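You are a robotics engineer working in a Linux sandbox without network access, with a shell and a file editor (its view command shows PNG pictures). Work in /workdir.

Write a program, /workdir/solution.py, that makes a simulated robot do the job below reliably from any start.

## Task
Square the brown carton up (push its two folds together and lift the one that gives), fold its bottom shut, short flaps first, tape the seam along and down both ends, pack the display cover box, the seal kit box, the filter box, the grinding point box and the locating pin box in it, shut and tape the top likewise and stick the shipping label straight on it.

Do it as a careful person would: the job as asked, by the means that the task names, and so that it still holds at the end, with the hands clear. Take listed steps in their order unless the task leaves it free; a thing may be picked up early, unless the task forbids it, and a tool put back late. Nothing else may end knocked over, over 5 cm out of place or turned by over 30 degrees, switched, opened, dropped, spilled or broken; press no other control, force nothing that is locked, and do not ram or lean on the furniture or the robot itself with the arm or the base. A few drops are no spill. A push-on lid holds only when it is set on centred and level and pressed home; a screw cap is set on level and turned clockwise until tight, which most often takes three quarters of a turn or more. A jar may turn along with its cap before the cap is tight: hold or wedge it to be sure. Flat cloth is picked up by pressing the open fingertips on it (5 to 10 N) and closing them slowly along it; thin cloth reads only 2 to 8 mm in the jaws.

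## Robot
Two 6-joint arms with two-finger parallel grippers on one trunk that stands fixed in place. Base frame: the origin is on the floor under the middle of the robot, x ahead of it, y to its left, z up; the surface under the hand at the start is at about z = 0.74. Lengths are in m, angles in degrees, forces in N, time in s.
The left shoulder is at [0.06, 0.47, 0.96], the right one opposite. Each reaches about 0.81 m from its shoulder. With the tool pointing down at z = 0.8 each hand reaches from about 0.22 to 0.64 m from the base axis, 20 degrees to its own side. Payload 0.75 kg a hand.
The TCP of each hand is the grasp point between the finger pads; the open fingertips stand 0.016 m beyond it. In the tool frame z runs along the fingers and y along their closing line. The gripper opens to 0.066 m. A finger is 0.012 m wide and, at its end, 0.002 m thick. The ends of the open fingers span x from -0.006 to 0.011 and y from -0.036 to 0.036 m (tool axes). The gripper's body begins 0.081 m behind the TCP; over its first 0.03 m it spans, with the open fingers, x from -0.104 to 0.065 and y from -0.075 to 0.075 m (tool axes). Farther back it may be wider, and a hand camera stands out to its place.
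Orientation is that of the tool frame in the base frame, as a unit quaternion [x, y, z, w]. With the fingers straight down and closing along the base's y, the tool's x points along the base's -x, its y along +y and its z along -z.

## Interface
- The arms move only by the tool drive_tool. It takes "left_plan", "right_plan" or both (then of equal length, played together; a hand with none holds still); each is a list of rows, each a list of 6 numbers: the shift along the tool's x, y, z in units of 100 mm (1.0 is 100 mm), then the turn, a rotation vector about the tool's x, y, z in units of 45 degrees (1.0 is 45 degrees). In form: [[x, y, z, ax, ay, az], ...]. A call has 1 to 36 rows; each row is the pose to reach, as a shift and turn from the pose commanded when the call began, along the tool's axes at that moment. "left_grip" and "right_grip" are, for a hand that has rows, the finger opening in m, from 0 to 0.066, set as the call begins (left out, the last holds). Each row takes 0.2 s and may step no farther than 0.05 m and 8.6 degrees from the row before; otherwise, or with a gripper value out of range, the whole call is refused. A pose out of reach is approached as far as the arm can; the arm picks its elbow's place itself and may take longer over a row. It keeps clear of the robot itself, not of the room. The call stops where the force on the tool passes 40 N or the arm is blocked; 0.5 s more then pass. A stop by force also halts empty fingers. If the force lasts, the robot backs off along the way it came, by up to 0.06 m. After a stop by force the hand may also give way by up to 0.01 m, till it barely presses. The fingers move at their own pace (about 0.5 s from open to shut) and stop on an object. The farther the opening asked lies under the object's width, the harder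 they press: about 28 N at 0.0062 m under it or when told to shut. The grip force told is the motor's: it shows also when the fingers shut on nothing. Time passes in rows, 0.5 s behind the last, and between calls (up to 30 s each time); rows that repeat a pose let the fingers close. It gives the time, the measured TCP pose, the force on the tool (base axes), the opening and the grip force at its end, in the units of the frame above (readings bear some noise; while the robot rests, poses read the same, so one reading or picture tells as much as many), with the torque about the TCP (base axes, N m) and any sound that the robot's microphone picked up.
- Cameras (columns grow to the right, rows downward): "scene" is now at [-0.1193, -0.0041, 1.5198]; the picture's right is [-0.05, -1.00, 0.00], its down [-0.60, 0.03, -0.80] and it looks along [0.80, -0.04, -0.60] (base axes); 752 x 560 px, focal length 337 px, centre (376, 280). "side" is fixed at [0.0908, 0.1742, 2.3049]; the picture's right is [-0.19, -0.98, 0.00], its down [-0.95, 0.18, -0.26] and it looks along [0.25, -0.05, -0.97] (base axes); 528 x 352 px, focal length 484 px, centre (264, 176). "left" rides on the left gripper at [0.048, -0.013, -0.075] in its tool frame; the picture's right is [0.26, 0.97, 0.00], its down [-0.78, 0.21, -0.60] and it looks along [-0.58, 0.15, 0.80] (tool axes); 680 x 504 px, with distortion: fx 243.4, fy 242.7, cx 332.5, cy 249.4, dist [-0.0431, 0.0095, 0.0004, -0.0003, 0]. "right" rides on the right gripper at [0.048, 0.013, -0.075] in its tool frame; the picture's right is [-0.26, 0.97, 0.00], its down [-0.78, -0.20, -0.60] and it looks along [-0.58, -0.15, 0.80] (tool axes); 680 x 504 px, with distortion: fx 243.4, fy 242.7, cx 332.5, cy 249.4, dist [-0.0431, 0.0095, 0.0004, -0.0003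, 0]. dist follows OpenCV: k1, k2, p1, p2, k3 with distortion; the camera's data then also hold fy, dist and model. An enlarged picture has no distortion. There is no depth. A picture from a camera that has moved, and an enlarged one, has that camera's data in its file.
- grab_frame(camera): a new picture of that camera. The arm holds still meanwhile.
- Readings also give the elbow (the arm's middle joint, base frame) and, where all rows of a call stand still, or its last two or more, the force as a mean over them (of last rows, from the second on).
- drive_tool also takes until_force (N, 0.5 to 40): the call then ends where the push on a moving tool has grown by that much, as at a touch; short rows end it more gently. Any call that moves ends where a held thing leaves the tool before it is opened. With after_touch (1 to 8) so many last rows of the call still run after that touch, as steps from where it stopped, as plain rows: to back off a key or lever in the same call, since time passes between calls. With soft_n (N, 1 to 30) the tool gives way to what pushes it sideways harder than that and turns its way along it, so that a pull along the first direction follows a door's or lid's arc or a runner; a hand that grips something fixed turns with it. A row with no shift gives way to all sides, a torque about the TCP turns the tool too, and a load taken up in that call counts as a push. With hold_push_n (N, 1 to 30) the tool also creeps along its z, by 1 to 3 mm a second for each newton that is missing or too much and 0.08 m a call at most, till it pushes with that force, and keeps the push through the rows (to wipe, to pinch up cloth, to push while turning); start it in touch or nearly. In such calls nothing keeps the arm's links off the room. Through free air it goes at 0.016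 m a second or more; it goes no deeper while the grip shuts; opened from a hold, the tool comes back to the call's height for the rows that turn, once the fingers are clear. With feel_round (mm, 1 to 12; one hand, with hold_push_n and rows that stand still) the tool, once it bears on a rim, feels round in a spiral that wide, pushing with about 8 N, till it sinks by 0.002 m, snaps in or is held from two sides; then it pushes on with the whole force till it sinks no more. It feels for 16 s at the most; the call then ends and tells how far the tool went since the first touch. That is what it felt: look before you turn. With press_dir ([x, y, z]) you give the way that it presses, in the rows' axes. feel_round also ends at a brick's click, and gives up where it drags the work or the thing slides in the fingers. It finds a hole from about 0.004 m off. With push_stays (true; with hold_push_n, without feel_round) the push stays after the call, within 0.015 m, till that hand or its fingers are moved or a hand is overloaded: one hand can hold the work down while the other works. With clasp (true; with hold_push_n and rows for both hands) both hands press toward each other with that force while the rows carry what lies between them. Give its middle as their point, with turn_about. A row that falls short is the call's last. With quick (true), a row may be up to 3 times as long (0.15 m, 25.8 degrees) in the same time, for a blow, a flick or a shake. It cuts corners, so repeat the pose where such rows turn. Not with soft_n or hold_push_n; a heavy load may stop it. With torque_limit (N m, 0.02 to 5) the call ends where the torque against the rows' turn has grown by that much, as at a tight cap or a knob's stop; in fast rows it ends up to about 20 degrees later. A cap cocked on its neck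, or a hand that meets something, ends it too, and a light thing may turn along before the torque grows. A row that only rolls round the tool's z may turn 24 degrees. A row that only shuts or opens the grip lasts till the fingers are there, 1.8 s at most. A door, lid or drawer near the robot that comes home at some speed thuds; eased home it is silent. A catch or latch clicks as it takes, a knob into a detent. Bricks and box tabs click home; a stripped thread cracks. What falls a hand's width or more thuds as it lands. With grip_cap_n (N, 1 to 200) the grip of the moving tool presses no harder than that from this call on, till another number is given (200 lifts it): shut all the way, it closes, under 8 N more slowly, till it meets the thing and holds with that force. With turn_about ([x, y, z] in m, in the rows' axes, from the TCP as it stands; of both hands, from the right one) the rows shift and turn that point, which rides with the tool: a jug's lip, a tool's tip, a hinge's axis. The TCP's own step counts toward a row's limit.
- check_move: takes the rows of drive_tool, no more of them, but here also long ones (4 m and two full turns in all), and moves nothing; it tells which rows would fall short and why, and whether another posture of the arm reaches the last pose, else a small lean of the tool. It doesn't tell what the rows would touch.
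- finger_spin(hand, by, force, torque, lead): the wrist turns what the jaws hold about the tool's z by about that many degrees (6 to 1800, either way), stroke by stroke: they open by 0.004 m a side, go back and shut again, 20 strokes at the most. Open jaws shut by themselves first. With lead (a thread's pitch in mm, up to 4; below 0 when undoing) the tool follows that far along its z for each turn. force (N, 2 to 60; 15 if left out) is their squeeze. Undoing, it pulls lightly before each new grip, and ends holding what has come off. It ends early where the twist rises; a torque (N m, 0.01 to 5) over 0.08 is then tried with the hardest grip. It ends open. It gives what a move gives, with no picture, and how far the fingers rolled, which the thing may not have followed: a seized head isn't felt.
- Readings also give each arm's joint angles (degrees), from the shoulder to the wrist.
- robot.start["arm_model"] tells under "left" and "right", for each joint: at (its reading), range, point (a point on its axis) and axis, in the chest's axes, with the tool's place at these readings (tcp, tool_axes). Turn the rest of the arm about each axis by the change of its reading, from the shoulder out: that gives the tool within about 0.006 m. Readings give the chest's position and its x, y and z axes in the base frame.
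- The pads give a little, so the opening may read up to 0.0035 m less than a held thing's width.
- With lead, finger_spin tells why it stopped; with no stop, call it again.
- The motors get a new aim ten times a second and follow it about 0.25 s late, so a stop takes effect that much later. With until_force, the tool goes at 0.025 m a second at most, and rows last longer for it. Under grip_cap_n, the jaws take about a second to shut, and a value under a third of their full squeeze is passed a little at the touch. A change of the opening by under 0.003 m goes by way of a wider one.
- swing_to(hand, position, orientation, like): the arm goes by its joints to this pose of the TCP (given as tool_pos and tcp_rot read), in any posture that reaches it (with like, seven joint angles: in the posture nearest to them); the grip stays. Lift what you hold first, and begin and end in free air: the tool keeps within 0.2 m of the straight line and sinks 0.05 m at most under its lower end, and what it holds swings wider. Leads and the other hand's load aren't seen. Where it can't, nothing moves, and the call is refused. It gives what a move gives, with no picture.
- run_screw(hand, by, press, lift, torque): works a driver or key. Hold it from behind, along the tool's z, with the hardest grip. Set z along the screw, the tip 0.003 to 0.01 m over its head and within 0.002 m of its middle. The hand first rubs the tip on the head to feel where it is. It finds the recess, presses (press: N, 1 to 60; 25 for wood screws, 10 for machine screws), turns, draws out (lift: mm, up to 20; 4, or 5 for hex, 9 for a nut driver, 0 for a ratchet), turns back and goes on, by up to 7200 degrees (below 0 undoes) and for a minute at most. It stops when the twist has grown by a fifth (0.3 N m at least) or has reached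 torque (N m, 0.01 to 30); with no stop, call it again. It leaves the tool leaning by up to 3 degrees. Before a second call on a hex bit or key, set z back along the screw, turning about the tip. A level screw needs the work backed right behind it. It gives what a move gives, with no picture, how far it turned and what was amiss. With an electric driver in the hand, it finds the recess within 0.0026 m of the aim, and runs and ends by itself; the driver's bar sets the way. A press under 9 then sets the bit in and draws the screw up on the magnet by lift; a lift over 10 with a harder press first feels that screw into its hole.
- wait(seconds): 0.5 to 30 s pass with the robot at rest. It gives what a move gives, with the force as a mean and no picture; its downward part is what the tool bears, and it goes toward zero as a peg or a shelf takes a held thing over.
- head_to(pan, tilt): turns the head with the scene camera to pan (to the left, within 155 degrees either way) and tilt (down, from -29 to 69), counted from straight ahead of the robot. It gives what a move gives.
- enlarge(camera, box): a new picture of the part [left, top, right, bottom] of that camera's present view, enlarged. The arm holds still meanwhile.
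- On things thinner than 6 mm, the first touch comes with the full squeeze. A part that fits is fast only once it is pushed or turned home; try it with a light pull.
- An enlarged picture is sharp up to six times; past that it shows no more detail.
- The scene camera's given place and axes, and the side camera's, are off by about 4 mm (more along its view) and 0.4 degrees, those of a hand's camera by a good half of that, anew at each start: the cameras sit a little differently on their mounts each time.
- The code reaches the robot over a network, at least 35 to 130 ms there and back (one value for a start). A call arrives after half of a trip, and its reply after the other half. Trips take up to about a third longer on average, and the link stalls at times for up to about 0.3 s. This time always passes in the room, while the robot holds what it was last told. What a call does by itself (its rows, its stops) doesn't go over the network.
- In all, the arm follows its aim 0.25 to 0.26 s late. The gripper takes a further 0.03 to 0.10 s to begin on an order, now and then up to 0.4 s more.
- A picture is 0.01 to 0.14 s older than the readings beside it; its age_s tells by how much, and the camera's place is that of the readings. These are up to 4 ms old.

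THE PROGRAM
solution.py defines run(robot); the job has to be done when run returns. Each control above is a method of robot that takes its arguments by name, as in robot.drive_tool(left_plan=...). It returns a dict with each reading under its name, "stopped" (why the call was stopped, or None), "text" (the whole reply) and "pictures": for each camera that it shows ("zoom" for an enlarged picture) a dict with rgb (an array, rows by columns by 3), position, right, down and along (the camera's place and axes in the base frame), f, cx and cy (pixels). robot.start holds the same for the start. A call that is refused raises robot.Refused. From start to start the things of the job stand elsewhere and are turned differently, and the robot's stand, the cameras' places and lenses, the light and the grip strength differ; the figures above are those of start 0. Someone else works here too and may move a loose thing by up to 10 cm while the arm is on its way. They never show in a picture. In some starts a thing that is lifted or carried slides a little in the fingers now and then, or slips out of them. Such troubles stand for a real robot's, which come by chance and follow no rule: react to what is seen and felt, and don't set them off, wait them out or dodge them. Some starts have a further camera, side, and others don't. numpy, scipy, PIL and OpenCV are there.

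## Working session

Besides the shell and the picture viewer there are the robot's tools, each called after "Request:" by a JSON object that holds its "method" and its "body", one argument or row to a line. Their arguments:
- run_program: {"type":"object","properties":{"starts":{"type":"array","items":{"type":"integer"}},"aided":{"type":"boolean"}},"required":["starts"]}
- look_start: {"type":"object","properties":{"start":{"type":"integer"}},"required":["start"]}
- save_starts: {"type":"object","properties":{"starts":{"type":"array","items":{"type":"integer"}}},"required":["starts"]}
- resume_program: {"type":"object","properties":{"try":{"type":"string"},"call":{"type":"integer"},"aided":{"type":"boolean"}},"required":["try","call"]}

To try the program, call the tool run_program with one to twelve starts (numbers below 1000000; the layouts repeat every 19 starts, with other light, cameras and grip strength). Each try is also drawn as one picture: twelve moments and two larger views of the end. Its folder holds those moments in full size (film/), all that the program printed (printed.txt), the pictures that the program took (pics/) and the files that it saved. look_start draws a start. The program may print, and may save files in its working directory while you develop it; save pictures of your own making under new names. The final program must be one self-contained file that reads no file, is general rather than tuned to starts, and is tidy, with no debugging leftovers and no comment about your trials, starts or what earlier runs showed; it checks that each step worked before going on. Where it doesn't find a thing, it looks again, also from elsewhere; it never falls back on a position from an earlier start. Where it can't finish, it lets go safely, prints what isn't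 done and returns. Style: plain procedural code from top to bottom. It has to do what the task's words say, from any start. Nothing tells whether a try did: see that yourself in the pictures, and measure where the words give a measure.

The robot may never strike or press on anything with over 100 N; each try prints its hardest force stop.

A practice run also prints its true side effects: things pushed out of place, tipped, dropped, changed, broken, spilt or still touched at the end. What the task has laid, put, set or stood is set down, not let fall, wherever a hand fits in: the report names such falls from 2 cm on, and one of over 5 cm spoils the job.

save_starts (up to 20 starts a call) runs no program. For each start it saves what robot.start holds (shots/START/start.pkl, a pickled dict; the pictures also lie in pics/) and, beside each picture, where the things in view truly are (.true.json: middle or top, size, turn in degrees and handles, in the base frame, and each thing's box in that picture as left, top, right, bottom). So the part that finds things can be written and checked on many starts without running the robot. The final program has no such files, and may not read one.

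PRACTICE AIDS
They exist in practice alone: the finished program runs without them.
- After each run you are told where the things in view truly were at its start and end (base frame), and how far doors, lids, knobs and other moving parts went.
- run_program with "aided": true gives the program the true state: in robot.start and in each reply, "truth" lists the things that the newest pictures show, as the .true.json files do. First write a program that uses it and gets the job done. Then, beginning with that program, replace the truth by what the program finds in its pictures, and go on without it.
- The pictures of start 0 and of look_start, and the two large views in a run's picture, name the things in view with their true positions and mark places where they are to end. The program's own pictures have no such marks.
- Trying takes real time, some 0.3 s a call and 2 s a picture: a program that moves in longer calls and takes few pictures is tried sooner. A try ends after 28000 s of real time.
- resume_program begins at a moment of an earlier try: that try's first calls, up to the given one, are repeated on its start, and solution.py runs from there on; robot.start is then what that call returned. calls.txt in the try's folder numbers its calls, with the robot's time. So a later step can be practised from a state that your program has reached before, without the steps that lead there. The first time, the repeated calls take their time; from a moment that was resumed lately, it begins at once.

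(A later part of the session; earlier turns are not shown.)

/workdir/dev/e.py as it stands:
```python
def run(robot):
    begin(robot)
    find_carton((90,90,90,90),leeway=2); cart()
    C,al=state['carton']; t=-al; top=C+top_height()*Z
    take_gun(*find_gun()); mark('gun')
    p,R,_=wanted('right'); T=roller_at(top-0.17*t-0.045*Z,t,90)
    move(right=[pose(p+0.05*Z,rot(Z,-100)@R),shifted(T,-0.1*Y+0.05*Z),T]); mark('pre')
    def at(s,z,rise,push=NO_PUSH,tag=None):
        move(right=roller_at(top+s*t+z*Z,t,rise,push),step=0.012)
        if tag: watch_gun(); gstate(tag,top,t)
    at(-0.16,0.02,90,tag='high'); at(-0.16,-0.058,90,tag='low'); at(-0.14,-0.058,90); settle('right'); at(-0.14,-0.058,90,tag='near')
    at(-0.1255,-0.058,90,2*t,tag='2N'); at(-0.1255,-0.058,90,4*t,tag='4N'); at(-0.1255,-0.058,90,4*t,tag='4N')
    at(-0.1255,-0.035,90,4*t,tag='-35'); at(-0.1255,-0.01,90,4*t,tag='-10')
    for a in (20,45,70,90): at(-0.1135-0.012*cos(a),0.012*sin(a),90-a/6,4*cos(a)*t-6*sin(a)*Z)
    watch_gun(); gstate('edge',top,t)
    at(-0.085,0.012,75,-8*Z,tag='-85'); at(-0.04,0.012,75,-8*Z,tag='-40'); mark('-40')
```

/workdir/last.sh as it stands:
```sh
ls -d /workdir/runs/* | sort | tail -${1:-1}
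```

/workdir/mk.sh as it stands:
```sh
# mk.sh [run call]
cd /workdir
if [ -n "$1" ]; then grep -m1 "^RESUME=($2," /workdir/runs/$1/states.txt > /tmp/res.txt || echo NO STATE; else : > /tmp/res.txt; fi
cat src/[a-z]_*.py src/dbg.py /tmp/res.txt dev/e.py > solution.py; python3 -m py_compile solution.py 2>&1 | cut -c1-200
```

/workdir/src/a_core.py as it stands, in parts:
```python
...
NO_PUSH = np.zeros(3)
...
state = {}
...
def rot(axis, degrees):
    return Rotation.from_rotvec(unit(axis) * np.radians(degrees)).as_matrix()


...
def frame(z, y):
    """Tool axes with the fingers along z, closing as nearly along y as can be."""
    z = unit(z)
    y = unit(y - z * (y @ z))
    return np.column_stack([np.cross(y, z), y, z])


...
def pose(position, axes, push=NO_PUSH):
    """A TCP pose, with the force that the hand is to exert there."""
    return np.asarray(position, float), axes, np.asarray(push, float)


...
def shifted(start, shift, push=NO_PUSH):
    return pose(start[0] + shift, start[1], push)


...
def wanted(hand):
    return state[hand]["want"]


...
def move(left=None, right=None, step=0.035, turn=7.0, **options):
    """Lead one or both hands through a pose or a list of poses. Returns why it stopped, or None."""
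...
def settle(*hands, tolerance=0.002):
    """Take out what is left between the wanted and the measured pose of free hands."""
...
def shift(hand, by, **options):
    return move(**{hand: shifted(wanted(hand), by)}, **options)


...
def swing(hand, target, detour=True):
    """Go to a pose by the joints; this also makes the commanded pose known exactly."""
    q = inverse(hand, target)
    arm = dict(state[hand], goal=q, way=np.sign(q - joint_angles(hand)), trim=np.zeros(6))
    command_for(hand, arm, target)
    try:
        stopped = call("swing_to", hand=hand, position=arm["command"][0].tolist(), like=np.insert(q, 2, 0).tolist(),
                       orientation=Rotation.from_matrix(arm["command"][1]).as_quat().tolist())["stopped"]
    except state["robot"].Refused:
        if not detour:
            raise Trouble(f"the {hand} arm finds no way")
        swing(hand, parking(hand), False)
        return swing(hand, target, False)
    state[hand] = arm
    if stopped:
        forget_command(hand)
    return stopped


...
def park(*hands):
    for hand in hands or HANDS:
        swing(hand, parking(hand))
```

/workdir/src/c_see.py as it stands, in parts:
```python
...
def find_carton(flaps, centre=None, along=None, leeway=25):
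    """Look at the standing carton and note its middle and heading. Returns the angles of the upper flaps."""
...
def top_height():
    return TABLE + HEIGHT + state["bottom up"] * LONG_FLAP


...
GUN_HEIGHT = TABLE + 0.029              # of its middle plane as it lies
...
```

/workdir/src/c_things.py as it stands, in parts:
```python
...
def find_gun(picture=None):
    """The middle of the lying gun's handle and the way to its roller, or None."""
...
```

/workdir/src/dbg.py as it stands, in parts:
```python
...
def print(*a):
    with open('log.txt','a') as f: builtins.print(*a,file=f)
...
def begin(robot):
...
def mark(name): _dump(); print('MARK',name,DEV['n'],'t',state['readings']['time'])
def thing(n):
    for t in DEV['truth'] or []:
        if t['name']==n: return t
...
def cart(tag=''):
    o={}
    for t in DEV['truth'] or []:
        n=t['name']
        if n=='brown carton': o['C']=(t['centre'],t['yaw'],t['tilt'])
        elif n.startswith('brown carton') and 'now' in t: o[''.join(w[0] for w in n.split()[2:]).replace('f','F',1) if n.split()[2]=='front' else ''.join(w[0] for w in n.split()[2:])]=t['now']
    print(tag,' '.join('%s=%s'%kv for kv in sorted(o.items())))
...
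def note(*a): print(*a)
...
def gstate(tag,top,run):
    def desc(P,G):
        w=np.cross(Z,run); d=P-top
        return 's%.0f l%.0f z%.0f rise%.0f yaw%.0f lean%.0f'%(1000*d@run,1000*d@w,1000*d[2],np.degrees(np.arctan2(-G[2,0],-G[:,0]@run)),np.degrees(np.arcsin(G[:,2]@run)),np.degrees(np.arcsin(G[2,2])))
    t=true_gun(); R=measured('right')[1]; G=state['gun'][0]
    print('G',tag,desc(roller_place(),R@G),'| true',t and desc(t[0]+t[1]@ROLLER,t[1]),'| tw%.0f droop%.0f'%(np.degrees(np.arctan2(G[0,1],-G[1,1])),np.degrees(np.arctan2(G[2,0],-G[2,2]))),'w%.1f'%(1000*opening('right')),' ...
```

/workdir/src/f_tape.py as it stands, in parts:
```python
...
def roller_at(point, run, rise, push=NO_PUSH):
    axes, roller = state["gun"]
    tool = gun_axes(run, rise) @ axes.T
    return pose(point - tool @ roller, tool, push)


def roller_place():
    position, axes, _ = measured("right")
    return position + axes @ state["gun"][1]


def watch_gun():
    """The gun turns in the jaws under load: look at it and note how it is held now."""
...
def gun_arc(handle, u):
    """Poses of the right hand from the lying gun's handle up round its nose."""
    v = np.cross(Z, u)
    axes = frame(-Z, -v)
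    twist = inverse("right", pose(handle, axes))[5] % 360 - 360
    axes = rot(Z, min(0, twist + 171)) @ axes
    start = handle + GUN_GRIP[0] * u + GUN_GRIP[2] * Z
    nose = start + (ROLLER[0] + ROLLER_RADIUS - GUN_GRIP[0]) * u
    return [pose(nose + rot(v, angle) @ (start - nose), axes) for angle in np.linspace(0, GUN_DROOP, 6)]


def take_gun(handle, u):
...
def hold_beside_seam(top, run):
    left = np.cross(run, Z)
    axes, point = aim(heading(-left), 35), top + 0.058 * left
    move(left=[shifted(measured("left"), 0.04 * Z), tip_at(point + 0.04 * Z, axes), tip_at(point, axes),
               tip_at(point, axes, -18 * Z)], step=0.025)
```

```bash
cd /workdir; python3 - <<'E'
s=open('src/a_core.py').read()
s=s.replace("""    except state["robot"].Refused:
        if not detour:""","""    except state["robot"].Refused as refusal:
        note('REFUSED', refusal, q.round(), target[0])
        if not detour:""")
open('src/a_core.py','w').write(s)
s=open('dev/e.py').read()
s=s.replace("    take_gun(*find_gun()); mark('gun')","    park('right'); g=find_gun(); print(g, thing('red tape gun')); mark('parked'); take_gun(*g); mark('gun')")
open('dev/e.py','w').write(s)
E
./mk.sh 059_start1 130
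```

```text
(no output)
```

Request:
{"method": "resume_program", "body": {
  "try": "059_start1",
  "call": 130,
  "aided": true
}}

```text
start 1: the program crashed; ended at 191 s after 7 calls; force stops 0; side effects: pk carton back bottom is still touched; pk carton front bottom is still touched; picture: runs/062_start1/film.png
truly, at the start (base frame, m): display cover box middle [0.549, 0.441, 0.752], turned 48.0 degrees; brown carton inside top [0.444, 0.165, 0.818], turned -87.0 degrees; seal kit box middle [0.703, 0.211, 0.752], turned 19.0 degrees; filter box middle [0.455, 0.586, 0.758], turned 146.0 degrees; grinding point box middle [0.44, 0.333, 0.751], turned 132.0 degrees; locating pin box middle [0.478, -0.398, 0.754], turned -130.0 degrees; shipping label middle [0.673, 0.417, 0.815], turned -80.0 degrees; brown carton back bottom flap middle [0.408, 0.013, 0.751], turned to 0.0 degrees (shut 90.0, open 0.0); brown carton front bottom flap middle [0.4, 0.163, 0.742], turned to 0.0 degrees (shut 90.0, open 0.0); brown carton back wall middle [0.497, 0.018, 0.751], turned to 178.0 degrees (shut 90.0, open 0.0); brown carton left bottom flap middle [0.402, 0.198, 0.748], turned to 0.0 degrees (shut 90.0, open 0.0); brown carton left wall middle [0.487, 0.202, 0.748], turned to 2.0 degrees (shut 90.0, open 0.0); brown carton back top flap middle [0.585, 0.022, 0.751], turned to 0.0 degrees (shut 90.0, open 0.0); brown carton front top flap middle [0.577, 0.172, 0.742], turned to 0.0 degrees (shut 90.0, open 0.0); brown carton left top flap middle [0.572, 0.207, 0.748], turned to 0.0 degrees (shut 90.0, open 0.0); label feeder middle [0.699, 0.421, 0.777], turned -80.0 degrees
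truly, at the end (base frame, m): brown carton middle [0.38, -0.104, 0.866], turned -21.0 degrees; display cover box middle [0.549, 0.441, 0.752], turned 48.0 degrees; brown carton inside top [0.408, -0.033, 0.911], turned -21.0 degrees; seal kit box middle [0.703, 0.211, 0.752], turned 19.0 degrees; filter box middle [0.455, 0.586, 0.758], turned 146.0 degrees; grinding point box middle [0.44, 0.333, 0.751], turned 132.0 degrees; locating pin box middle [0.478, -0.398, 0.754], turned -130.0 degrees; shipping label middle [0.673, 0.417, 0.815], turned -80.0 degrees; brown carton left bottom flap middle [0.336, -0.004, 0.913], turned to 90.4 degrees (shut 90.0, open 0.0); brown carton back bottom flap middle [0.415, 0.006, 0.917], turned to 90.3 degrees (shut 90.0, open 0.0); brown carton left wall middle [0.3, 0.008, 0.866], turned to 92.4 degrees (shut 90.0, open 0.0); brown carton front bottom flap middle [0.394, -0.069, 0.917], turned to 90.3 degrees (shut 90.0, open 0.0); brown carton back wall middle [0.429, 0.041, 0.867], turned to 87.6 degrees (shut 90.0, open 0.0); brown carton right bottom flap middle [0.473, -0.059, 0.913], turned to 90.0 degrees (shut 90.0, open 0.0); brown carton left top flap middle [0.3, 0.008, 0.781], turned to -0.0 degrees (shut 90.0, open 0.0); brown carton back top flap middle [0.429, 0.042, 0.778], turned to -1.1 degrees (shut 90.0, open 0.0)
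truly, parts that move: brown carton back bottom flap turns from 90 (shut) to 0 (open) degrees: 0 at the start, 0 to 90.3 on the way, 90.3 at the end; brown carton front bottom flap turns from 90 (shut) to 0 (open) degrees: 0 at the start, 0 to 90.3 on the way, 90.3 at the end; brown carton back wall turns from 90 (shut) to 0 (open) degrees: 178 at the start, 87.6 to 178 on the way, 87.6 at the end; brown carton left bottom flap turns from 90 (shut) to 0 (open) degrees: 0 at the start, 0 to 90.4 on the way, 90.4 at the end; brown carton left wall turns from 90 (shut) to 0 (open) degrees: 2 at the start, 2 to 92.4 on the way, 92.4 at the end; brown carton back top flap turns from 90 (shut) to 0 (open) degrees: 0 at the start, -1.1 to 0 on the way, -1.1 at the end; brown carton front top flap turns from 90 (shut) to 0 (open) degrees: 0 at the start, 0 to 0 on the way, 0 at the end; brown carton left top flap turns from 90 (shut) to 0 (open) degrees: 0 at the start, 0 to 0 on the way, -0 at the end
).tolist())["stopped"]
                   ^^^^^^^^^^^^^^^^^^^^^^^^^^^^^^^^^^^^^^^^^^^^^^^^^^^^^^^^^^^^^^^^^^^^^^^
  File "solution.py", line 1418, in call
    _dump(); r=_call(name,**kw); DEV['n']+=1
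               ~~~~~^^^^^^^^^^^
  File "solution.py", line 200, in call
    reply = getattr(state["robot"], name)(**arguments)
           ~~~~~~~~~~~~^^
Refused: it found no way there; nothing moved

During handling of the above exception, another exception occurred:

Traceback (most recent call last):
  File "solution.py", line 312, in swing
    stopped = call("swing_to", hand=hand, position=arm["command"][0].tolist(), like=np.insert(q, 2, 0).tolist(),
              ~~~~^^^^^^^^^^^^^^^^^^^^^^^^^^^^^^^^^^^^^^^^^^^^^^^^^^^^^^^^^^^^^^^^^^^^^^^^^^^^^^^^^^^^^^^^^^^^^^
  File "solution.py", line 1418, in call
    _dump(); r=_call(name,**kw); DEV['n']+=1
               ~~~~~^^^^^^^^^^^
  File "solution.py", line 200, in call
    reply = getattr(state["robot"], name)(**arguments)
Refused: it found no way there; nothing moved

During handling of the above exception, another exception occurred:

Traceback (most recent call last):
  File "solution.py", line 1520, in run
    park('right'); g=find_gun(); print(g, thing('red tape gun')); mark('parked'); take_gun(*g); mark('gun')
                                                                                  ~~~~~~~~^^^^
  File "solution.py", line 1256, in take_gun
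    swing("right", shifted(arc[0], 0.1 * Z))
    ~~~~~^^^^^^^^^^^^^^^^^^^^^^^^^^^^^^^^^^^
  File "solution.py", line 319, in swing
    return swing(hand, target, False)
  File "solution.py", line 317, in swing
    raise Trouble(f"the {hand} arm finds no way")
<run_path>.Trouble: the right arm finds no way
```

```bash
cd /workdir; cut -c1-400 $(./last.sh)/log.txt
```

```text
match [  0.4049  -0.0292 -20.6234   3.0057  89.9622  90.0104  90.8785  89.839 ] 0.284
 C=([0.381, -0.104, 0.866], -21.0, 90) Fbf=90.3 bbf=90.1 btf=-1.0 bw=87.6 lbf=90.4 ltf=-0.0 lw=92.4 rbf=90.0
match [-0.0035  0.0009  0.      0.      0.      1.617 ] 0.483
(array([ 0.4954, -0.2594,  0.    ]), array([ 0.992 , -0.1263,  0.    ])) None
MARK parked 134 t 189.1
REFUSED it found no way there; nothing moved [  23.  130.   13.   -0.   37. -150.] [ 0.5401 -0.2651  0.095 ]
REFUSED it found no way there; nothing moved [  23.  130.   13.   -0.   37. -150.] [ 0.5401 -0.2651  0.095 ]
```

```bash
cd /workdir; python3 - <<'E'
s=open('src/f_tape.py').read()
s=s.replace("""    axes = frame(-Z, -v)
    twist""","""    axes, handle = frame(-Z, -v), handle + GUN_HEIGHT * Z
    twist""")
open('src/f_tape.py','w').write(s)
E
./mk.sh 059_start1 130
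```

```text
(no output)
```

Request:
{"method": "resume_program", "body": {
  "try": "059_start1",
  "call": 130,
  "aided": true
}}

```text
start 1: the program ran to its end; ended at 236 s after 36 calls; force stops 0; side effects: pk carton back bottom is still touched; pk carton front bottom is still touched; pk gun is still touched; picture: runs/063_start1/film.png
truly, at the start (base frame, m): display cover box middle [0.549, 0.441, 0.752], turned 48.0 degrees; brown carton inside top [0.444, 0.165, 0.818], turned -87.0 degrees; seal kit box middle [0.703, 0.211, 0.752], turned 19.0 degrees; filter box middle [0.455, 0.586, 0.758], turned 146.0 degrees; grinding point box middle [0.44, 0.333, 0.751], turned 132.0 degrees; locating pin box middle [0.478, -0.398, 0.754], turned -130.0 degrees; shipping label middle [0.673, 0.417, 0.815], turned -80.0 degrees; brown carton back bottom flap middle [0.408, 0.013, 0.751], turned to 0.0 degrees (shut 90.0, open 0.0); brown carton front bottom flap middle [0.4, 0.163, 0.742], turned to 0.0 degrees (shut 90.0, open 0.0); brown carton back wall middle [0.497, 0.018, 0.751], turned to 178.0 degrees (shut 90.0, open 0.0); brown carton left bottom flap middle [0.402, 0.198, 0.748], turned to 0.0 degrees (shut 90.0, open 0.0); brown carton left wall middle [0.487, 0.202, 0.748], turned to 2.0 degrees (shut 90.0, open 0.0); brown carton back top flap middle [0.585, 0.022, 0.751], turned to 0.0 degrees (shut 90.0, open 0.0); brown carton front top flap middle [0.577, 0.172, 0.742], turned to 0.0 degrees (shut 90.0, open 0.0); brown carton left top flap middle [0.572, 0.207, 0.748], turned to 0.0 degrees (shut 90.0, open 0.0); label feeder middle [0.699, 0.421, 0.777], turned -80.0 degrees
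truly, at the end (base frame, m): brown carton middle [0.374, -0.107, 0.866], turned -22.0 degrees; display cover box middle [0.549, 0.441, 0.752], turned 48.0 degrees; brown carton inside top [0.403, -0.036, 0.911], turned -22.0 degrees; seal kit box middle [0.703, 0.211, 0.752], turned 19.0 degrees; filter box middle [0.455, 0.586, 0.758], turned 146.0 degrees; grinding point box middle [0.44, 0.333, 0.751], turned 132.0 degrees; locating pin box middle [0.478, -0.398, 0.754], turned -130.0 degrees; shipping label middle [0.673, 0.417, 0.815], turned -80.0 degrees; brown carton left bottom flap middle [0.332, -0.005, 0.913], turned to 90.4 degrees (shut 90.0, open 0.0); brown carton back bottom flap middle [0.411, 0.003, 0.917], turned to 90.3 degrees (shut 90.0, open 0.0); red tape gun middle [0.451, -0.057, 1.08], turned -17.0 degrees; brown carton left wall middle [0.296, 0.008, 0.866], turned to 92.4 degrees (shut 90.0, open 0.0); brown carton front bottom flap middle [0.388, -0.071, 0.917], turned to 90.3 degrees (shut 90.0, open 0.0); brown carton back wall middle [0.426, 0.038, 0.866], turned to 87.6 degrees (shut 90.0, open 0.0); brown carton right bottom flap middle [0.467, -0.064, 0.913], turned to 90.1 degrees (shut 90.0, open 0.0); brown carton left top flap middle [0.296, 0.008, 0.781], turned to -0.0 degrees (shut 90.0, open 0.0)
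truly, parts that move: brown carton back bottom flap turns from 90 (shut) to 0 (open) degrees: 0 at the start, 0 to 90.3 on the way, 90.3 at the end; brown carton front bottom flap turns from 90 (shut) to 0 (open) degrees: 0 at the start, 0 to 90.3 on the way, 90.3 at the end; brown carton back wall turns from 90 (shut) to 0 (open) degrees: 178 at the start, 87.6 to 178 on the way, 87.6 at the end; brown carton left bottom flap turns from 90 (shut) to 0 (open) degrees: 0 at the start, 0 to 90.4 on the way, 90.4 at the end; brown carton left wall turns from 90 (shut) to 0 (open) degrees: 2 at the start, 2 to 92.4 on the way, 92.4 at the end; brown carton back top flap turns from 90 (shut) to 0 (open) degrees: 0 at the start, -1.1 to 0 on the way, -1.1 at the end; brown carton front top flap turns from 90 (shut) to 0 (open) degrees: 0 at the start, 0 to 0 on the way, 0 at the end; brown carton left top flap turns from 90 (shut) to 0 (open) degrees: 0 at the start, 0 to 0 on the way, -0 at the end
```

```bash
cd /workdir; cut -c1-300 $(./last.sh)/log.txt; cat sk.sh
```

```text
match [  0.405   -0.0292 -20.599    2.9835  90.041   90.0155  90.8686  89.8581] 0.284
 C=([0.381, -0.104, 0.866], -21.0, 90) Fbf=90.3 bbf=90.1 btf=-1.0 bw=87.6 lbf=90.4 ltf=-0.0 lw=92.4 rbf=90.0
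match [-0.0037  0.0009  0.      0.      0.      1.6082] 0.483
(array([ 0.4954, -0.2594,  0.    ]), array([ 0.992 , -0.1262,  0.    ])) None
MARK parked 134 t 189.1
MARK gun 139 t 201.2
MARK pre 140 t 207.3
gun [ 0.006  -0.0048 -0.006  -1.3825  0.5868  3.328 ] 0.32
G high s-152 l12 z18 rise93 yaw2 lean-2 | true s-158 l14 z15 rise91 yaw-0 lean-4 | tw3 droop44 w21.8 F [ 3.  2. -6.]
gun [ 0.0041  0.0006 -0.0004  0.053  -1.2491 -1.431 ] 0.4
G low s-163 l-0 z-62 rise89 yaw-1 lean-4 | true s-167 l-1 z-62 rise87 yaw1 lean-5 | tw2 droop46 w21.8 F [15.  8. -2.]
gun [-0.0002 -0.0001 -0.0002 -0.4659  0.0113 -0.3033] 0.4
G near s-139 l-0 z-59 rise90 yaw-0 lean-3 | true s-143 l-1 z-60 rise88 yaw1 lean-4 | tw2 droop46 w21.8 F [11.  6. -3.]
gun [ 0.0011  0.0001  0.0004  0.8702 -0.149  -0.5734] 0.4
G 2N s-121 l-4 z-60 rise89 yaw-0 lean-3 | true s-122 l-4 z-58 rise89 yaw2 lean-4 | tw1 droop46 w21.8 F [14.  6. -3.]
gun [ 0.0009  0.0007  0.0018  1.6691 -0.0978 -1.8493] 0.39
G 4N s-124 l-3 z-61 rise88 yaw-1 lean-3 | true s-121 l0 z-58 rise88 yaw-1 lean-3 | tw-1 droop46 w21.8 F [-8. -7. -8.]
gun [ 0.0005  0.0011 -0.0006  1.2503 -0.2993 -1.5015] 0.4
G 4N s-126 l-0 z-60 rise88 yaw-0 lean-3 | true s-121 l2 z-56 rise89 yaw1 lean-3 | tw-2 droop46 w22.1 F [-7. -6. -8.]
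gun [-0.0018 -0.0011 -0.0016 -1.5775  0.6765  0.3655] 0.4
G -35 s-119 l-0 z-33 rise92 yaw-1 lean-3 | true s-122 l2 z-33 rise90 yaw-2 lean-3 | tw-2 droop46 w22.1 F [-9. -7. -8.]
gun [-0.     -0.0001 -0.0002  0.0126 -0.0846 -0.0109] 0.39
G -10 s-119 l-1 z-10 rise91 yaw-0 lean-3 | true s-123 l-6 z-10 rise89 yaw5 lean-4 | tw-2 droop46 w22.1 F [ 4. -1. -7.]
gun [-0.0007 -0.0005 -0.0011 -0.6001 -0.0852 -0.6385] 0.35
G edge s-117 l7 z2 rise76 yaw-1 lean-2 | true s-121 l8 z1 rise74 yaw-1 lean-2 | tw-3 droop46 w22.1 F [11.  7. -0.]
   163 heard: rip
gun [-0.0004  0.0004 -0.0008  1.5846  0.0692 -1.8682] 0.32
G -85 s-118 l15 z5 rise71 yaw1 lean-1 | true s-119 l16 z3 rise70 yaw2 lean-2 | tw-5 droop46 w22.5 F [13.  5.  1.]
   165 heard: rip
gun [ 0.0005  0.001   0.0001 -2.2591  2.6834 -3.1318] 0.28
G -40 s-39 l9 z14 rise74 yaw-4 lean0 | true s-39 l11 z13 rise74 yaw-2 lean-0 | tw-8 droop43 w22.5 F [5. 4. 3.]
MARK -40 166 t 235.6
#!/bin/bash
# sk.sh rundir cols scale slice
rm -f /tmp/a.png; python3 - <<P
exec(open('/workdir/dev/t1.py').read())
F=sorted(glob.glob('$1/s0*.jpg'))[$4]
mont([cv2.imread(f)[:,:,::-1] for f in F],$2,$3)
P
```

```bash
cd /workdir; ./sk.sh runs/063_start1 4 0.55 "-8:"; ls runs/063_start1 runs/063_start1/film; grep -h -i "heard\|^roll\|MARK" runs/041_start*/log.txt | head -80 | cut -c1-120
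```

```text
runs/063_start1:
calls.txt
film
film.png
log.txt
pics
printed.txt
s0131.jpg
s0134.jpg
s0142.jpg
s0144.jpg
s0147.jpg
s0149.jpg
s0151.jpg
s0153.jpg
s0155.jpg
s0157.jpg
s0162.jpg
s0164.jpg
s0166.jpg
solution.py
states.txt

runs/063_start1/film:
00_187s.png
01_187s.png
02_189s.png
03_189s.png
04_200s.png
05_200s.png
06_212s.png
07_212s.png
08_225s.png
09_225s.png
10_236s.png
11_236s.png
roll 0.108 -0.006 30 F 0 -5 -> 0.109 -0.009 [ 1.  -6.  -1.5]
roll 0.120 -0.006 30 F 0 -2 -> 0.122 -0.011 [ 1.8 -7.1 -4.5]
roll 0.135 -0.012 30 F 0 0 -> 0.136 -0.012 [ 1.8 -7.  -3.5]
roll 0.125 -0.020 30 F 0 0 -> 0.126 -0.021 [-1.   6.5 -4.5]
   142 heard: rip
roll 0.116 -0.020 30 F -8 0 -> 0.107 -0.017 [-7.1  8.1 -5.2]
   144 heard: rip
roll 0.116 -0.045 30 F -8 0 -> 0.104 -0.041 [-5.2  1.2 -1.1]
roll 0.116 -0.065 30 F -8 0 -> 0.103 -0.060 [-5.4  1.3 -1.3]
MARK down 147 t 176.2
roll 0.116 -0.060 40 F -5 0 -> 0.104 -0.055 [-3.   6.4 -6.4]
   150 heard: snap
roll 0.116 -0.060 50 F -5 0 -> 0.108 -0.056 [-3.1  1.5 -8.6]
roll 0.116 -0.060 60 F -5 0 -> 0.114 -0.050 [-4.9  2.6 -5.5]
roll 0.116 -0.060 70 F -5 0 -> 0.120 -0.044 [-8.1  2.4 -3. ]
roll 0.160 -0.060 70 F 0 0 -> 0.162 -0.052 [ 0.8 -0.4 -3.7]
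roll 0.170 0.050 70 F 0 0 -> 0.171 0.051 [-1.2 -6.6 -8.4]
MARK taped 165 t 201.7
```

View /tmp/a.png

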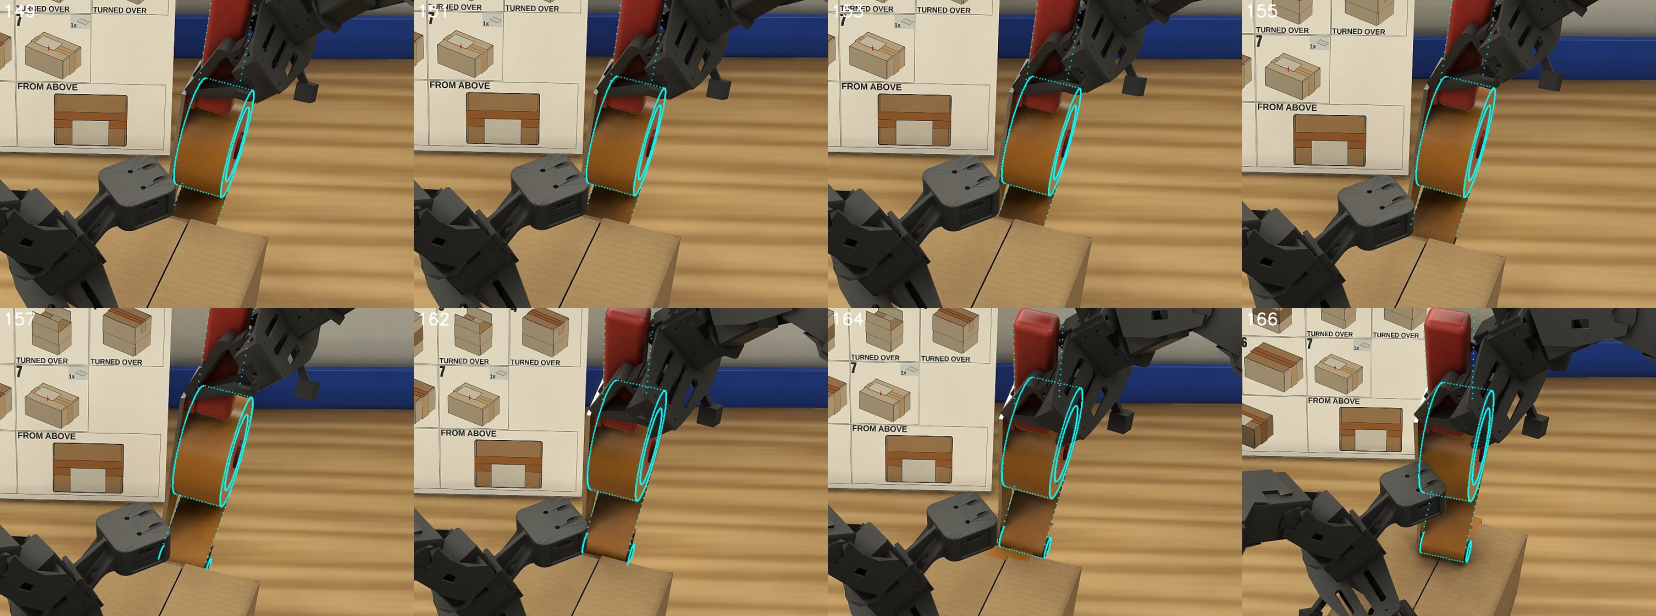

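```bash
cd /workdir; for r in 040 049; do echo == $r; grep -h "heard\|^roll\|MARK\|   s " runs/${r}_start*/log.txt | head -70 | cut -c1-110; done; ls runs | tail -30 | tr '\n' ' '
```

```text
== 040
roll -0.150 -0.058 90 F 0 0 -> -0.152 -0.058 [15.7  7.8 -0.1]
   s -0.153 lat 0.002 z -0.060 al 90 F [15.7  7.8 -0.1] err [ 2. -2. -1.]
roll -0.120 -0.058 90 F 9 -0 -> -0.100 -0.058 [18.6  4.8 -1.8]
   s -0.124 lat -0.010 z -0.064 al 85 F [18.6  4.8 -1.8] err [-10.  10.  -1.]
   104 heard: rip
roll -0.120 -0.020 90 F 9 -0 -> -0.097 -0.020 [-7.3 -8.9 -9.7]
   s -0.122 lat -0.010 z -0.027 al 85 F [-7.3 -8.9 -9.7] err [-11.  12.  -2.]
roll -0.120 -0.016 90 F 9 -0 -> -0.097 -0.016 [-7.6 -8.3 -9.8]
roll -0.120 -0.012 90 F 9 -0 -> -0.097 -0.014 [-0.2 -4.6 -7.1]
   108 heard: rip
roll -0.120 -0.008 90 F 9 -0 -> -0.096 -0.007 [ -7.4  -7.6 -10.1]
roll -0.120 -0.004 90 F 9 -0 -> -0.096 -0.003 [-7.  -8.6 -8.5]
roll -0.120 0.000 90 F 9 -0 -> -0.096 0.000 [-4.4 -7.9 -9.3]
roll -0.120 0.004 90 F 9 -0 -> -0.095 0.005 [-1.8 -6.5 -7.6]
   112 heard: rip
roll -0.120 0.008 90 F 9 -0 -> -0.092 0.014 [ 0.9 -2.3 -2.4]
roll -0.120 0.012 90 F 9 -0 -> -0.065 0.019 [ 8.   5.  -1.6]
   s -0.066 lat -0.016 z 0.015 al 94 F [ 8.   5.  -1.6] err [-36.  30.   4.]
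MARK over 114 t 145.8
   115 heard: rip
roll -0.085 0.019 75 F 0 -11 -> -0.080 0.013 [7.  5.4 5. ]
   s -0.081 lat 0.001 z 0.014 al 75 F [7.  5.4 5. ] err [-2.  2. -5.]
   117 heard: rip
roll -0.060 0.013 75 F 0 -11 -> -0.065 0.013 [7.2 4.  6.3]
   118 heard: rip
roll -0.040 0.013 75 F 0 -11 -> -0.045 0.012 [5.7 4.  7.4]
   s -0.045 lat 0.005 z 0.014 al 74 F [5.2 3.6 6. ] err [ 1. -4. -1.]
MARK aside 120 t 154.6
   121 heard: rip
roll -0.010 0.012 75 F 0 -11 -> -0.015 0.012 [6.2 4.  6.3]
   122 heard: rip
roll 0.020 0.012 75 F 0 -11 -> 0.015 0.011 [5.2 3.7 7.1]
   123 heard: rip
roll 0.050 0.011 75 F 0 -11 -> 0.045 0.010 [5.  5.3 6.3]
   124 heard: rip
roll 0.075 0.010 75 F 0 -11 -> 0.071 0.010 [3.4 4.7 6.1]
   125 heard: rip
roll 0.095 0.010 75 F 0 -11 -> 0.090 0.010 [3.7 3.9 7.2]
   s 0.089 lat -0.001 z 0.013 al 74 F [3.7 3.9 7.2] err [ 2. -3. -0.]
MARK end 126 t 161.2
   127 heard: rip
roll 0.095 0.010 60 F 0 -8 -> 0.103 0.004 [1.6 3.4 0.8]
   s 0.101 lat 0.000 z 0.013 al 60 F [1.6 3.4 0.8] err [-3. -2. -4.]
roll 0.095 0.004 45 F 0 -8 -> 0.097 -0.002 [0.4 1.  3.6]
   s 0.099 lat -0.005 z 0.013 al 44 F [0.4 1.  3.6] err [ 0. -1. -4.]
roll 0.095 -0.002 30 F 0 -8 -> 0.095 -0.006 [0.7 0.5 3.7]
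   s 0.103 lat -0.006 z 0.010 al 29 F [0.7 0.5 3.7] err [ 1. -1. -3.]
roll 0.095 -0.006 30 F 0 -8 -> 0.096 -0.008 [-1.2  1.2  4.8]
roll 0.095 -0.008 30 F 0 -8 -> 0.097 -0.009 [-0.5  2.   4.6]
   s 0.104 lat -0.006 z 0.010 al 28 F [-0.5  2.   4.6] err [-2.  0. -1.]
MARK tilt 135 t 168.7
== 049
   s -0.193 lat -0.000 z -0.057 al 80 F [-8.2 -4.9 -4.6] err [-2.  3.  0.]
MARK pre 287 t 406.6
roll -0.150 -0.058 90 F 0 0 -> -0.148 -0.057 [-9.  -4.1 -5.1]
   289 heard: rip
roll -0.120 -0.058 90 F 9 0 -> -0.112 -0.056 [17.2  1.3 -5.5]
   s -0.123 lat 0.005 z -0.060 al 88 F [17.2  1.3 -5.5] err [-3.  4.  1.]
roll -0.120 -0.020 90 F 9 0 -> -0.106 -0.021 [ 7.8 -3.7 -7.6]
roll -0.120 -0.016 90 F 9 0 -> -0.106 -0.018 [ 8.4 -3.4 -8.7]
roll -0.120 -0.012 90 F 9 0 -> -0.106 -0.014 [ 8.2 -3.1 -9.4]
roll -0.120 -0.008 90 F 9 0 -> -0.106 -0.010 [ 8.4 -3.5 -9.1]
roll -0.120 -0.004 90 F 9 0 -> -0.106 -0.005 [ 6.9 -3.2 -8.4]
roll -0.120 0.000 90 F 9 0 -> -0.106 -0.002 [ 7.6 -3.2 -9.2]
roll -0.120 0.004 90 F 9 0 -> -0.106 0.004 [ 8.  -3.5 -8.1]
roll -0.120 0.008 90 F 9 0 -> -0.072 0.021 [ 2.4  0.6 -5.1]
   s -0.074 lat 0.008 z 0.017 al 92 F [ 2.4  0.6 -5.1] err [-27.  26.  10.]
roll -0.085 0.021 75 F 0 -11 -> -0.078 0.011 [6.5 7.5 2.1]
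roll -0.060 0.011 75 F 0 -11 -> -0.068 0.010 [6.4 4.5 4.9]
   302 heard: snap
roll -0.040 0.010 75 F 0 -11 -> -0.047 0.009 [5.7 4.7 5.2]
   s -0.049 lat 0.022 z 0.015 al 73 F [3.7 5.2 4. ] err [ 1. -3. -0.]
MARK aside 304 t 425.2
roll -0.010 0.009 75 F 0 -11 -> -0.018 0.009 [4.6 4.2 4.3]
roll 0.020 0.009 75 F 0 -11 -> 0.012 0.009 [3.8 5.2 4.5]
roll 0.050 0.009 75 F 0 -11 -> 0.034 0.001 [ 0.4 -7.9  1. ]
roll 0.075 0.001 75 F 0 -11 -> 0.039 -0.001 [ 3.5 -6.3  8.2]
roll 0.095 -0.001 75 F 0 -11 -> 0.052 -0.004 [ 5.1 -8.7  4.5]
roll 0.095 -0.004 60 F 0 -8 -> 0.098 -0.022 [-1.1 -8.2 -5.5]
roll 0.095 -0.022 45 F 0 -8 -> 0.104 -0.044 [-0.1 -9.6 -4.1]
roll 0.095 -0.044 30 F 0 -8 -> 0.102 -0.068 [  1.3 -11.5  -3.5]
   s 0.121 lat 0.025 z -0.063 al 37 F [  1.3 -11.5  -3.5] err [ -3.  -4. -18.]
MARK tilt 313 t 438.3
roll 0.108 -0.006 30 F 0 -5 -> 0.111 -0.022 [ 0.7  1.2 -8. ]
roll 0.120 -0.006 30 F 0 -2 -> 0.121 -0.012 [  1.5 -14.4  -3.9]
roll 0.135 -0.012 30 F 0 0 -> 0.136 -0.013 [  1.8 -13.7  -4.2]
roll 0.125 -0.020 30 F 0 0 -> 0.124 -0.022 [-1.1 16.  -4.9]
roll 0.116 -0.020 30 F -8 -0 -> 0.066 -0.016 [ 0.3 14.7 -6. ]
roll 0.116 -0.045 30 F -8 -0 -> 0.066 -0.040 [ 0.5  0.7 -1.9]
roll 0.116 -0.065 30 F -8 -0 -> 0.065 -0.059 [ 0.   0.4 -1.3]
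   s 0.087 lat 0.014 z -0.055 al 32 F [ 0.   0.4 -1.3] err [ 46. -12.  -1.]
MARK down 321 t 446.2
roll 0.116 -0.060 40 F -5 -0 -> 0.085 -0.057 [ 0.2 13.  -7. ]
roll 0.116 -0.060 50 F -5 -0 -> 0.084 -0.057 [ 1.2 10.7 -5.1]
roll 0.116 -0.060 60 F -5 -0 -> 0.087 -0.058 [ 0.1 10.4 -6.1]
roll 0.160 -0.055 60 F 0 0 -> 0.162 -0.055 [ -0.8 -10.3  -4.6]
roll 0.170 0.050 60 F 0 0 -> 0.169 0.051 [ -0.4 -11.8  -7.6]
MARK taped 332 t 470.4
052_start3 052_start5 053_start2 053_start3 053_start5 053_start9 054_start11 054_start2 054_start5 054_start9 055_start5 056_start5 057_start1 057_start11 057_start2 057_start5 057_start8 057_start9 058_start11 058_start2 058_start5 058_start9 059_start1 059_start11 059_start5 059_start8 060_start1 061_start1 062_start1 063_start1 
```

View /workdir/runs/063_start1/film/11_236s.png

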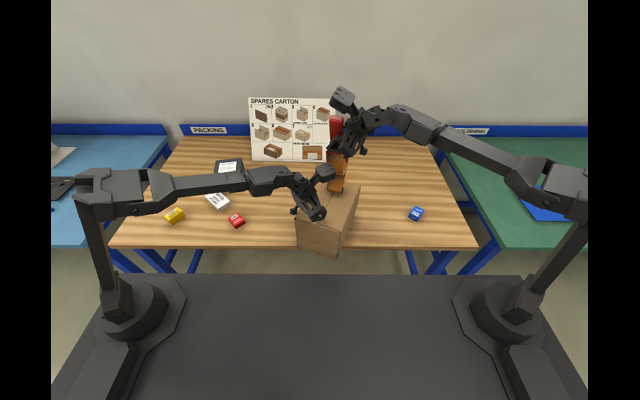

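```bash
cd /workdir; cat > dev/e.py <<'E'
def run(robot):
    begin(robot)
    find_carton((90,90,90,90),leeway=2); cart()
    C,al=state['carton']; t=-al; top=C+top_height()*Z
    park('right'); take_gun(*find_gun()); mark('gun')
    p,R,_=wanted('right'); T=roller_at(top-0.17*t-0.045*Z,t,90)
    move(right=[pose(p+0.05*Z,rot(Z,-100)@R),shifted(T,-0.1*Y+0.05*Z),T]); mark('pre')
    def at(s,z,rise,push=NO_PUSH,look=False):
        move(right=roller_at(top+s*t+z*Z,t,rise,push),step=0.009)
        if look: watch_gun(); gstate('%.0f %.0f'%(s*1000,z*1000),top,t)
        else: d=roller_place()-top; print('  at %.0f %.0f -> %.0f %.0f'%(s*1000,z*1000,d@t*1000,d[2]*1000))
    W=-0.1255
    at(-0.16,0.0,90,look=1); at(-0.145,-0.058,90,look=1); settle('right')
    at(W,-0.058,90,8*t,1); at(W,-0.058,90,8*t,1)
    for z in (-0.048,-0.038,-0.028): at(W,z,90,8*t)
    at(W,-0.018,90,8*t,1); at(W,-0.008,90,8*t); at(W,0.002,90,6*t); at(W+0.003,0.01,88,4*t); at(-0.108,0.016,85); at(-0.104,0.012,80,-9*Z,1)
    at(-0.09,0.012,75,-10*Z); at(-0.075,0.012,75,-10*Z,1); at(-0.06,0.012,75,-10*Z); at(-0.045,0.012,75,-10*Z,1)
    hold_beside_seam(top-0.03*t,t); find_carton((90,90,90,90),leeway=2); cart(); mark('aside')
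    for s in (-0.02,0.005,0.03,0.055,0.08): at(s,0.012,75,-10*Z,s in(0.005,0.055))
    at(0.095,0.012,75,-10*Z,1)
    for r in (60,45,30): at(0.097,0.012,r,-8*Z,1)
    at(0.108,0.012,30,-7*Z); at(0.12,0.011,30,-2*Z); at(0.13,0.002,30); at(-W,-0.008,30,-7*t,1)
    for z in (-0.02,-0.035,-0.048): at(-W,z,30,-8*t)
    at(-W,-0.058,30,-8*t,1)
    for r in (35,40,45,50,60): at(-W,-0.058,r,-5*t)
    at(0.16,-0.055,60); at(0.17,0.05,60); mark('taped')
    shift('left',0.1*Z+0.1*Y); shift('right',-0.2*Y); find_carton((90,90,90,90),leeway=2); cart()
E
./mk.sh 059_start1 130
```

```text
(no output)
```

Request:
{"method": "resume_program", "body": {
  "try": "059_start1",
  "call": 130,
  "aided": true
}}

```text
start 1: the program ran to its end; ended at 285 s after 74 calls; force stops 0; side effects: pk gun is still touched; picture: runs/064_start1/film.png
truly, at the start (base frame, m): display cover box middle [0.549, 0.441, 0.752], turned 48.0 degrees; brown carton inside top [0.444, 0.165, 0.818], turned -87.0 degrees; seal kit box middle [0.703, 0.211, 0.752], turned 19.0 degrees; filter box middle [0.455, 0.586, 0.758], turned 146.0 degrees; grinding point box middle [0.44, 0.333, 0.751], turned 132.0 degrees; locating pin box middle [0.478, -0.398, 0.754], turned -130.0 degrees; shipping label middle [0.673, 0.417, 0.815], turned -80.0 degrees; brown carton back bottom flap middle [0.408, 0.013, 0.751], turned to 0.0 degrees (shut 90.0, open 0.0); brown carton front bottom flap middle [0.4, 0.163, 0.742], turned to 0.0 degrees (shut 90.0, open 0.0); brown carton back wall middle [0.497, 0.018, 0.751], turned to 178.0 degrees (shut 90.0, open 0.0); brown carton left bottom flap middle [0.402, 0.198, 0.748], turned to 0.0 degrees (shut 90.0, open 0.0); brown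 carton left wall middle [0.487, 0.202, 0.748], turned to 2.0 degrees (shut 90.0, open 0.0); brown carton back top flap middle [0.585, 0.022, 0.751], turned to 0.0 degrees (shut 90.0, open 0.0); brown carton front top flap middle [0.577, 0.172, 0.742], turned to 0.0 degrees (shut 90.0, open 0.0); brown carton left top flap middle [0.572, 0.207, 0.748], turned to 0.0 degrees (shut 90.0, open 0.0); label feeder middle [0.699, 0.421, 0.777], turned -80.0 degrees
truly, at the end (base frame, m): brown carton middle [0.316, 0.079, 0.866], turned -50.0 degrees; display cover box middle [0.549, 0.441, 0.752], turned 48.0 degrees; brown carton inside top [0.375, 0.128, 0.911], turned -50.0 degrees; seal kit box middle [0.703, 0.211, 0.752], turned 19.0 degrees; filter box middle [0.455, 0.586, 0.758], turned 146.0 degrees; grinding point box middle [0.44, 0.333, 0.751], turned 132.0 degrees; locating pin box middle [0.478, -0.398, 0.754], turned -130.0 degrees; shipping label middle [0.673, 0.417, 0.815], turned -80.0 degrees; red tape gun middle [0.219, -0.172, 1.117], turned -14.0 degrees; brown carton back bottom flap middle [0.414, 0.153, 0.94], turned to 53.3 degrees (shut 90.0, open 0.0); brown carton right bottom flap middle [0.425, 0.07, 0.913], turned to 90.0 degrees (shut 90.0, open 0.0); brown carton front bottom flap middle [0.34, 0.099, 0.94], turned to 52.8 degrees (shut 90.0, open 0.0); brown carton back wall middle [0.438, 0.173, 0.866], turned to 92.3 degrees (shut 90.0, open 0.0); brown carton left bottom flap middle [0.329, 0.182, 0.913], turned to 90.5 degrees (shut 90.0, open 0.0); brown carton right wall middle [0.449, 0.04, 0.866], turned to 87.7 degrees (shut 90.0, open 0.0); brown carton left wall middle [0.306, 0.212, 0.866], turned to 87.7 degrees (shut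 90.0, open 0.0)
truly, parts that move: brown carton back bottom flap turns from 90 (shut) to 0 (open) degrees: 0 at the start, 0 to 90.4 on the way, 53.3 at the end; brown carton front bottom flap turns from 90 (shut) to 0 (open) degrees: 0 at the start, 0 to 90.3 on the way, 52.8 at the end; brown carton back wall turns from 90 (shut) to 0 (open) degrees: 178 at the start, 87.6 to 178 on the way, 92.3 at the end; brown carton left bottom flap turns from 90 (shut) to 0 (open) degrees: 0 at the start, 0 to 90.9 on the way, 90.5 at the end; brown carton left wall turns from 90 (shut) to 0 (open) degrees: 2 at the start, 2 to 92.4 on the way, 87.7 at the end; brown carton back top flap turns from 90 (shut) to 0 (open) degrees: 0 at the start, -1.1 to 0 on the way, -1.1 at the end; brown carton front top flap turns from 90 (shut) to 0 (open) degrees: 0 at the start, 0 to 0 on the way, 0 at the end; brown carton left top flap turns from 90 (shut) to 0 (open) degrees: 0 at the start, 0 to 0 on the way, -0 at the end
```

```bash
cd /workdir; grep -v "^gun" $(./last.sh)/log.txt | cut -c1-150; ./sk.sh $(./last.sh) 4 0.55 "-12:"
```

```text
match [  0.4049  -0.0292 -20.6234   3.0057  89.9622  90.0104  90.8785  89.839 ] 0.284
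 C=([0.381, -0.104, 0.866], -21.0, 90) Fbf=90.3 bbf=90.1 btf=-1.0 bw=87.6 lbf=90.4 ltf=-0.0 lw=92.4 rbf=90.0
match [-0.0037  0.0009  0.      0.      0.      1.6077] 0.484
MARK gun 139 t 201.6
MARK pre 140 t 207.5
G -160 0 s-154 l11 z-2 rise93 yaw2 lean-2 | true s-162 l10 z-6 rise90 yaw2 lean-4 | tw3 droop43 w21.8 F [4. 2. 0.]
G -145 -58 s-148 l1 z-62 rise89 yaw-4 lean-5 | true s-154 l1 z-64 rise88 yaw-1 lean-5 | tw-1 droop46 w21.8 F [14.  7. -2.]
G -126 -58 s-115 l-6 z-57 rise88 yaw-0 lean-3 | true s-122 l-5 z-62 rise86 yaw-1 lean-3 | tw-3 droop45 w22.3 F [16.  5. -2.]
G -126 -58 s-121 l-5 z-63 rise87 yaw-2 lean-3 | true s-121 l-4 z-62 rise88 yaw-2 lean-3 | tw-7 droop44 w22.3 F [-4. -7. -6.]
  at -126 -48 -> -118 -50
   150 heard: rip
  at -126 -38 -> -117 -39
   151 heard: rip
  at -126 -28 -> -117 -29
G -126 -18 s-117 l0 z-18 rise91 yaw-2 lean-2 | true s-119 l3 z-18 rise91 yaw-1 lean-2 | tw-8 droop43 w22.5 F [ -7.  -9. -10.]
   154 heard: rip
  at -126 -8 -> -116 -4
  at -126 2 -> -115 3
  at -122 10 -> -105 16
  at -108 16 -> -109 17
G -104 12 s-127 l16 z-9 rise77 yaw-1 lean-1 | true s-120 l19 z-5 rise81 yaw1 lean-0 | tw-10 droop43 w22.1 F [11.  5. -0.]
  at -90 12 -> -124 -7
G -75 12 s-116 l24 z-4 rise73 yaw2 lean-1 | true s-113 l26 z-3 rise75 yaw2 lean0 | tw-10 droop43 w22.3 F [16.  4. -2.]
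  at -60 12 -> -107 -3
G -45 12 s-110 l30 z1 rise69 yaw1 lean1 | true s-107 l31 z1 rise70 yaw2 lean1 | tw-13 droop43 w24.4 F [17.  3. -0.]
   166 heard: snap
match [ 0.3803 -0.0514 -9.2408  9.8968 90.0359 89.9721 89.9    89.7408] 0.059
match [  0.3797   0.0847 -51.8366  -2.4356  89.833   89.71    89.9947  89.9624] 0.245
 C=([0.321, 0.037, 0.866], -52.0, 90) Fbf=52.9 bbf=90.4 bw=92.5 lbf=90.7 rbf=91.6 rtf=-0.0 rw=87.5
MARK aside 168 t 239.9
  at -20 12 -> -44 -9
G 5 12 s-17 l28 z-11 rise78 yaw0 lean2 | true s-15 l32 z-9 rise80 yaw-1 lean3 | tw-10 droop42 w21.0 F [13.  3. -3.]
  at 30 12 -> -9 -8
G 55 12 s-6 l40 z3 rise66 yaw2 lean4 | true s6 l45 z4 rise71 yaw3 lean7 | tw-16 droop38 w23.7 F [11.  2.  0.]
  at 80 12 -> 90 -6
G 95 12 s151 l14 z-1 rise91 yaw6 lean3 | true s156 l16 z4 rise94 yaw6 lean4 | tw0 droop33 w19.3 F [ 5.  8. -3.]
G 97 12 s105 l6 z-5 rise62 yaw1 lean-1 | true s108 l9 z-4 rise64 yaw0 lean0 | tw0 droop33 w19.3 F [ 1.  0. -1.]
G 97 12 s107 l-37 z-5 rise49 yaw2 lean-16 | true s110 l9 z-7 rise49 yaw2 lean-1 | tw8 droop43 w19.3 F [ 1.  0. -1.]
G 97 12 s102 l47 z-1 rise30 yaw4 lean11 | true s109 l50 z-6 rise32 yaw5 lean12 | tw0 droop33 w19.3 F [ 1. -9. -4.]
  at 108 12 -> 116 -11
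  at 120 11 -> 121 6
  at 130 2 -> 131 3
G 126 -8 s95 l8 z-4 rise29 yaw3 lean-1 | true s99 l9 z-7 rise30 yaw4 lean-2 | tw1 droop32 w19.3 F [ 1.  1. -2.]
  at 126 -20 -> 92 -13
  at 126 -35 -> 91 -28
  at 126 -48 -> 91 -41
G 126 -58 s89 l8 z-48 rise26 yaw5 lean-3 | true s95 l9 z-54 rise29 yaw5 lean-2 | tw0 droop32 w19.3 F [-1.  1. -1.]
  at 126 -58 -> 103 -52
  at 126 -58 -> 101 -52
  at 126 -58 -> 101 -52
  at 126 -58 -> 101 -52
  at 126 -58 -> 98 -53
  at 160 -55 -> 161 -55
  at 170 50 -> 169 51
MARK taped 200 t 280.9
match [  0.3756   0.1095 -57.0948  -6.1045  90.0001  89.8038  90.0348  90.093 ] 0.103
match [  0.3738   0.1289 -49.7578  -2.1856  89.7425  89.6658  89.9815  89.9713] 0.248
 C=([0.316, 0.079, 0.866], -50.0, 90) Fbf=52.8 bbf=53.3 bw=92.3 lbf=90.5 lw=87.7 rbf=90.0 rw=87.7
```

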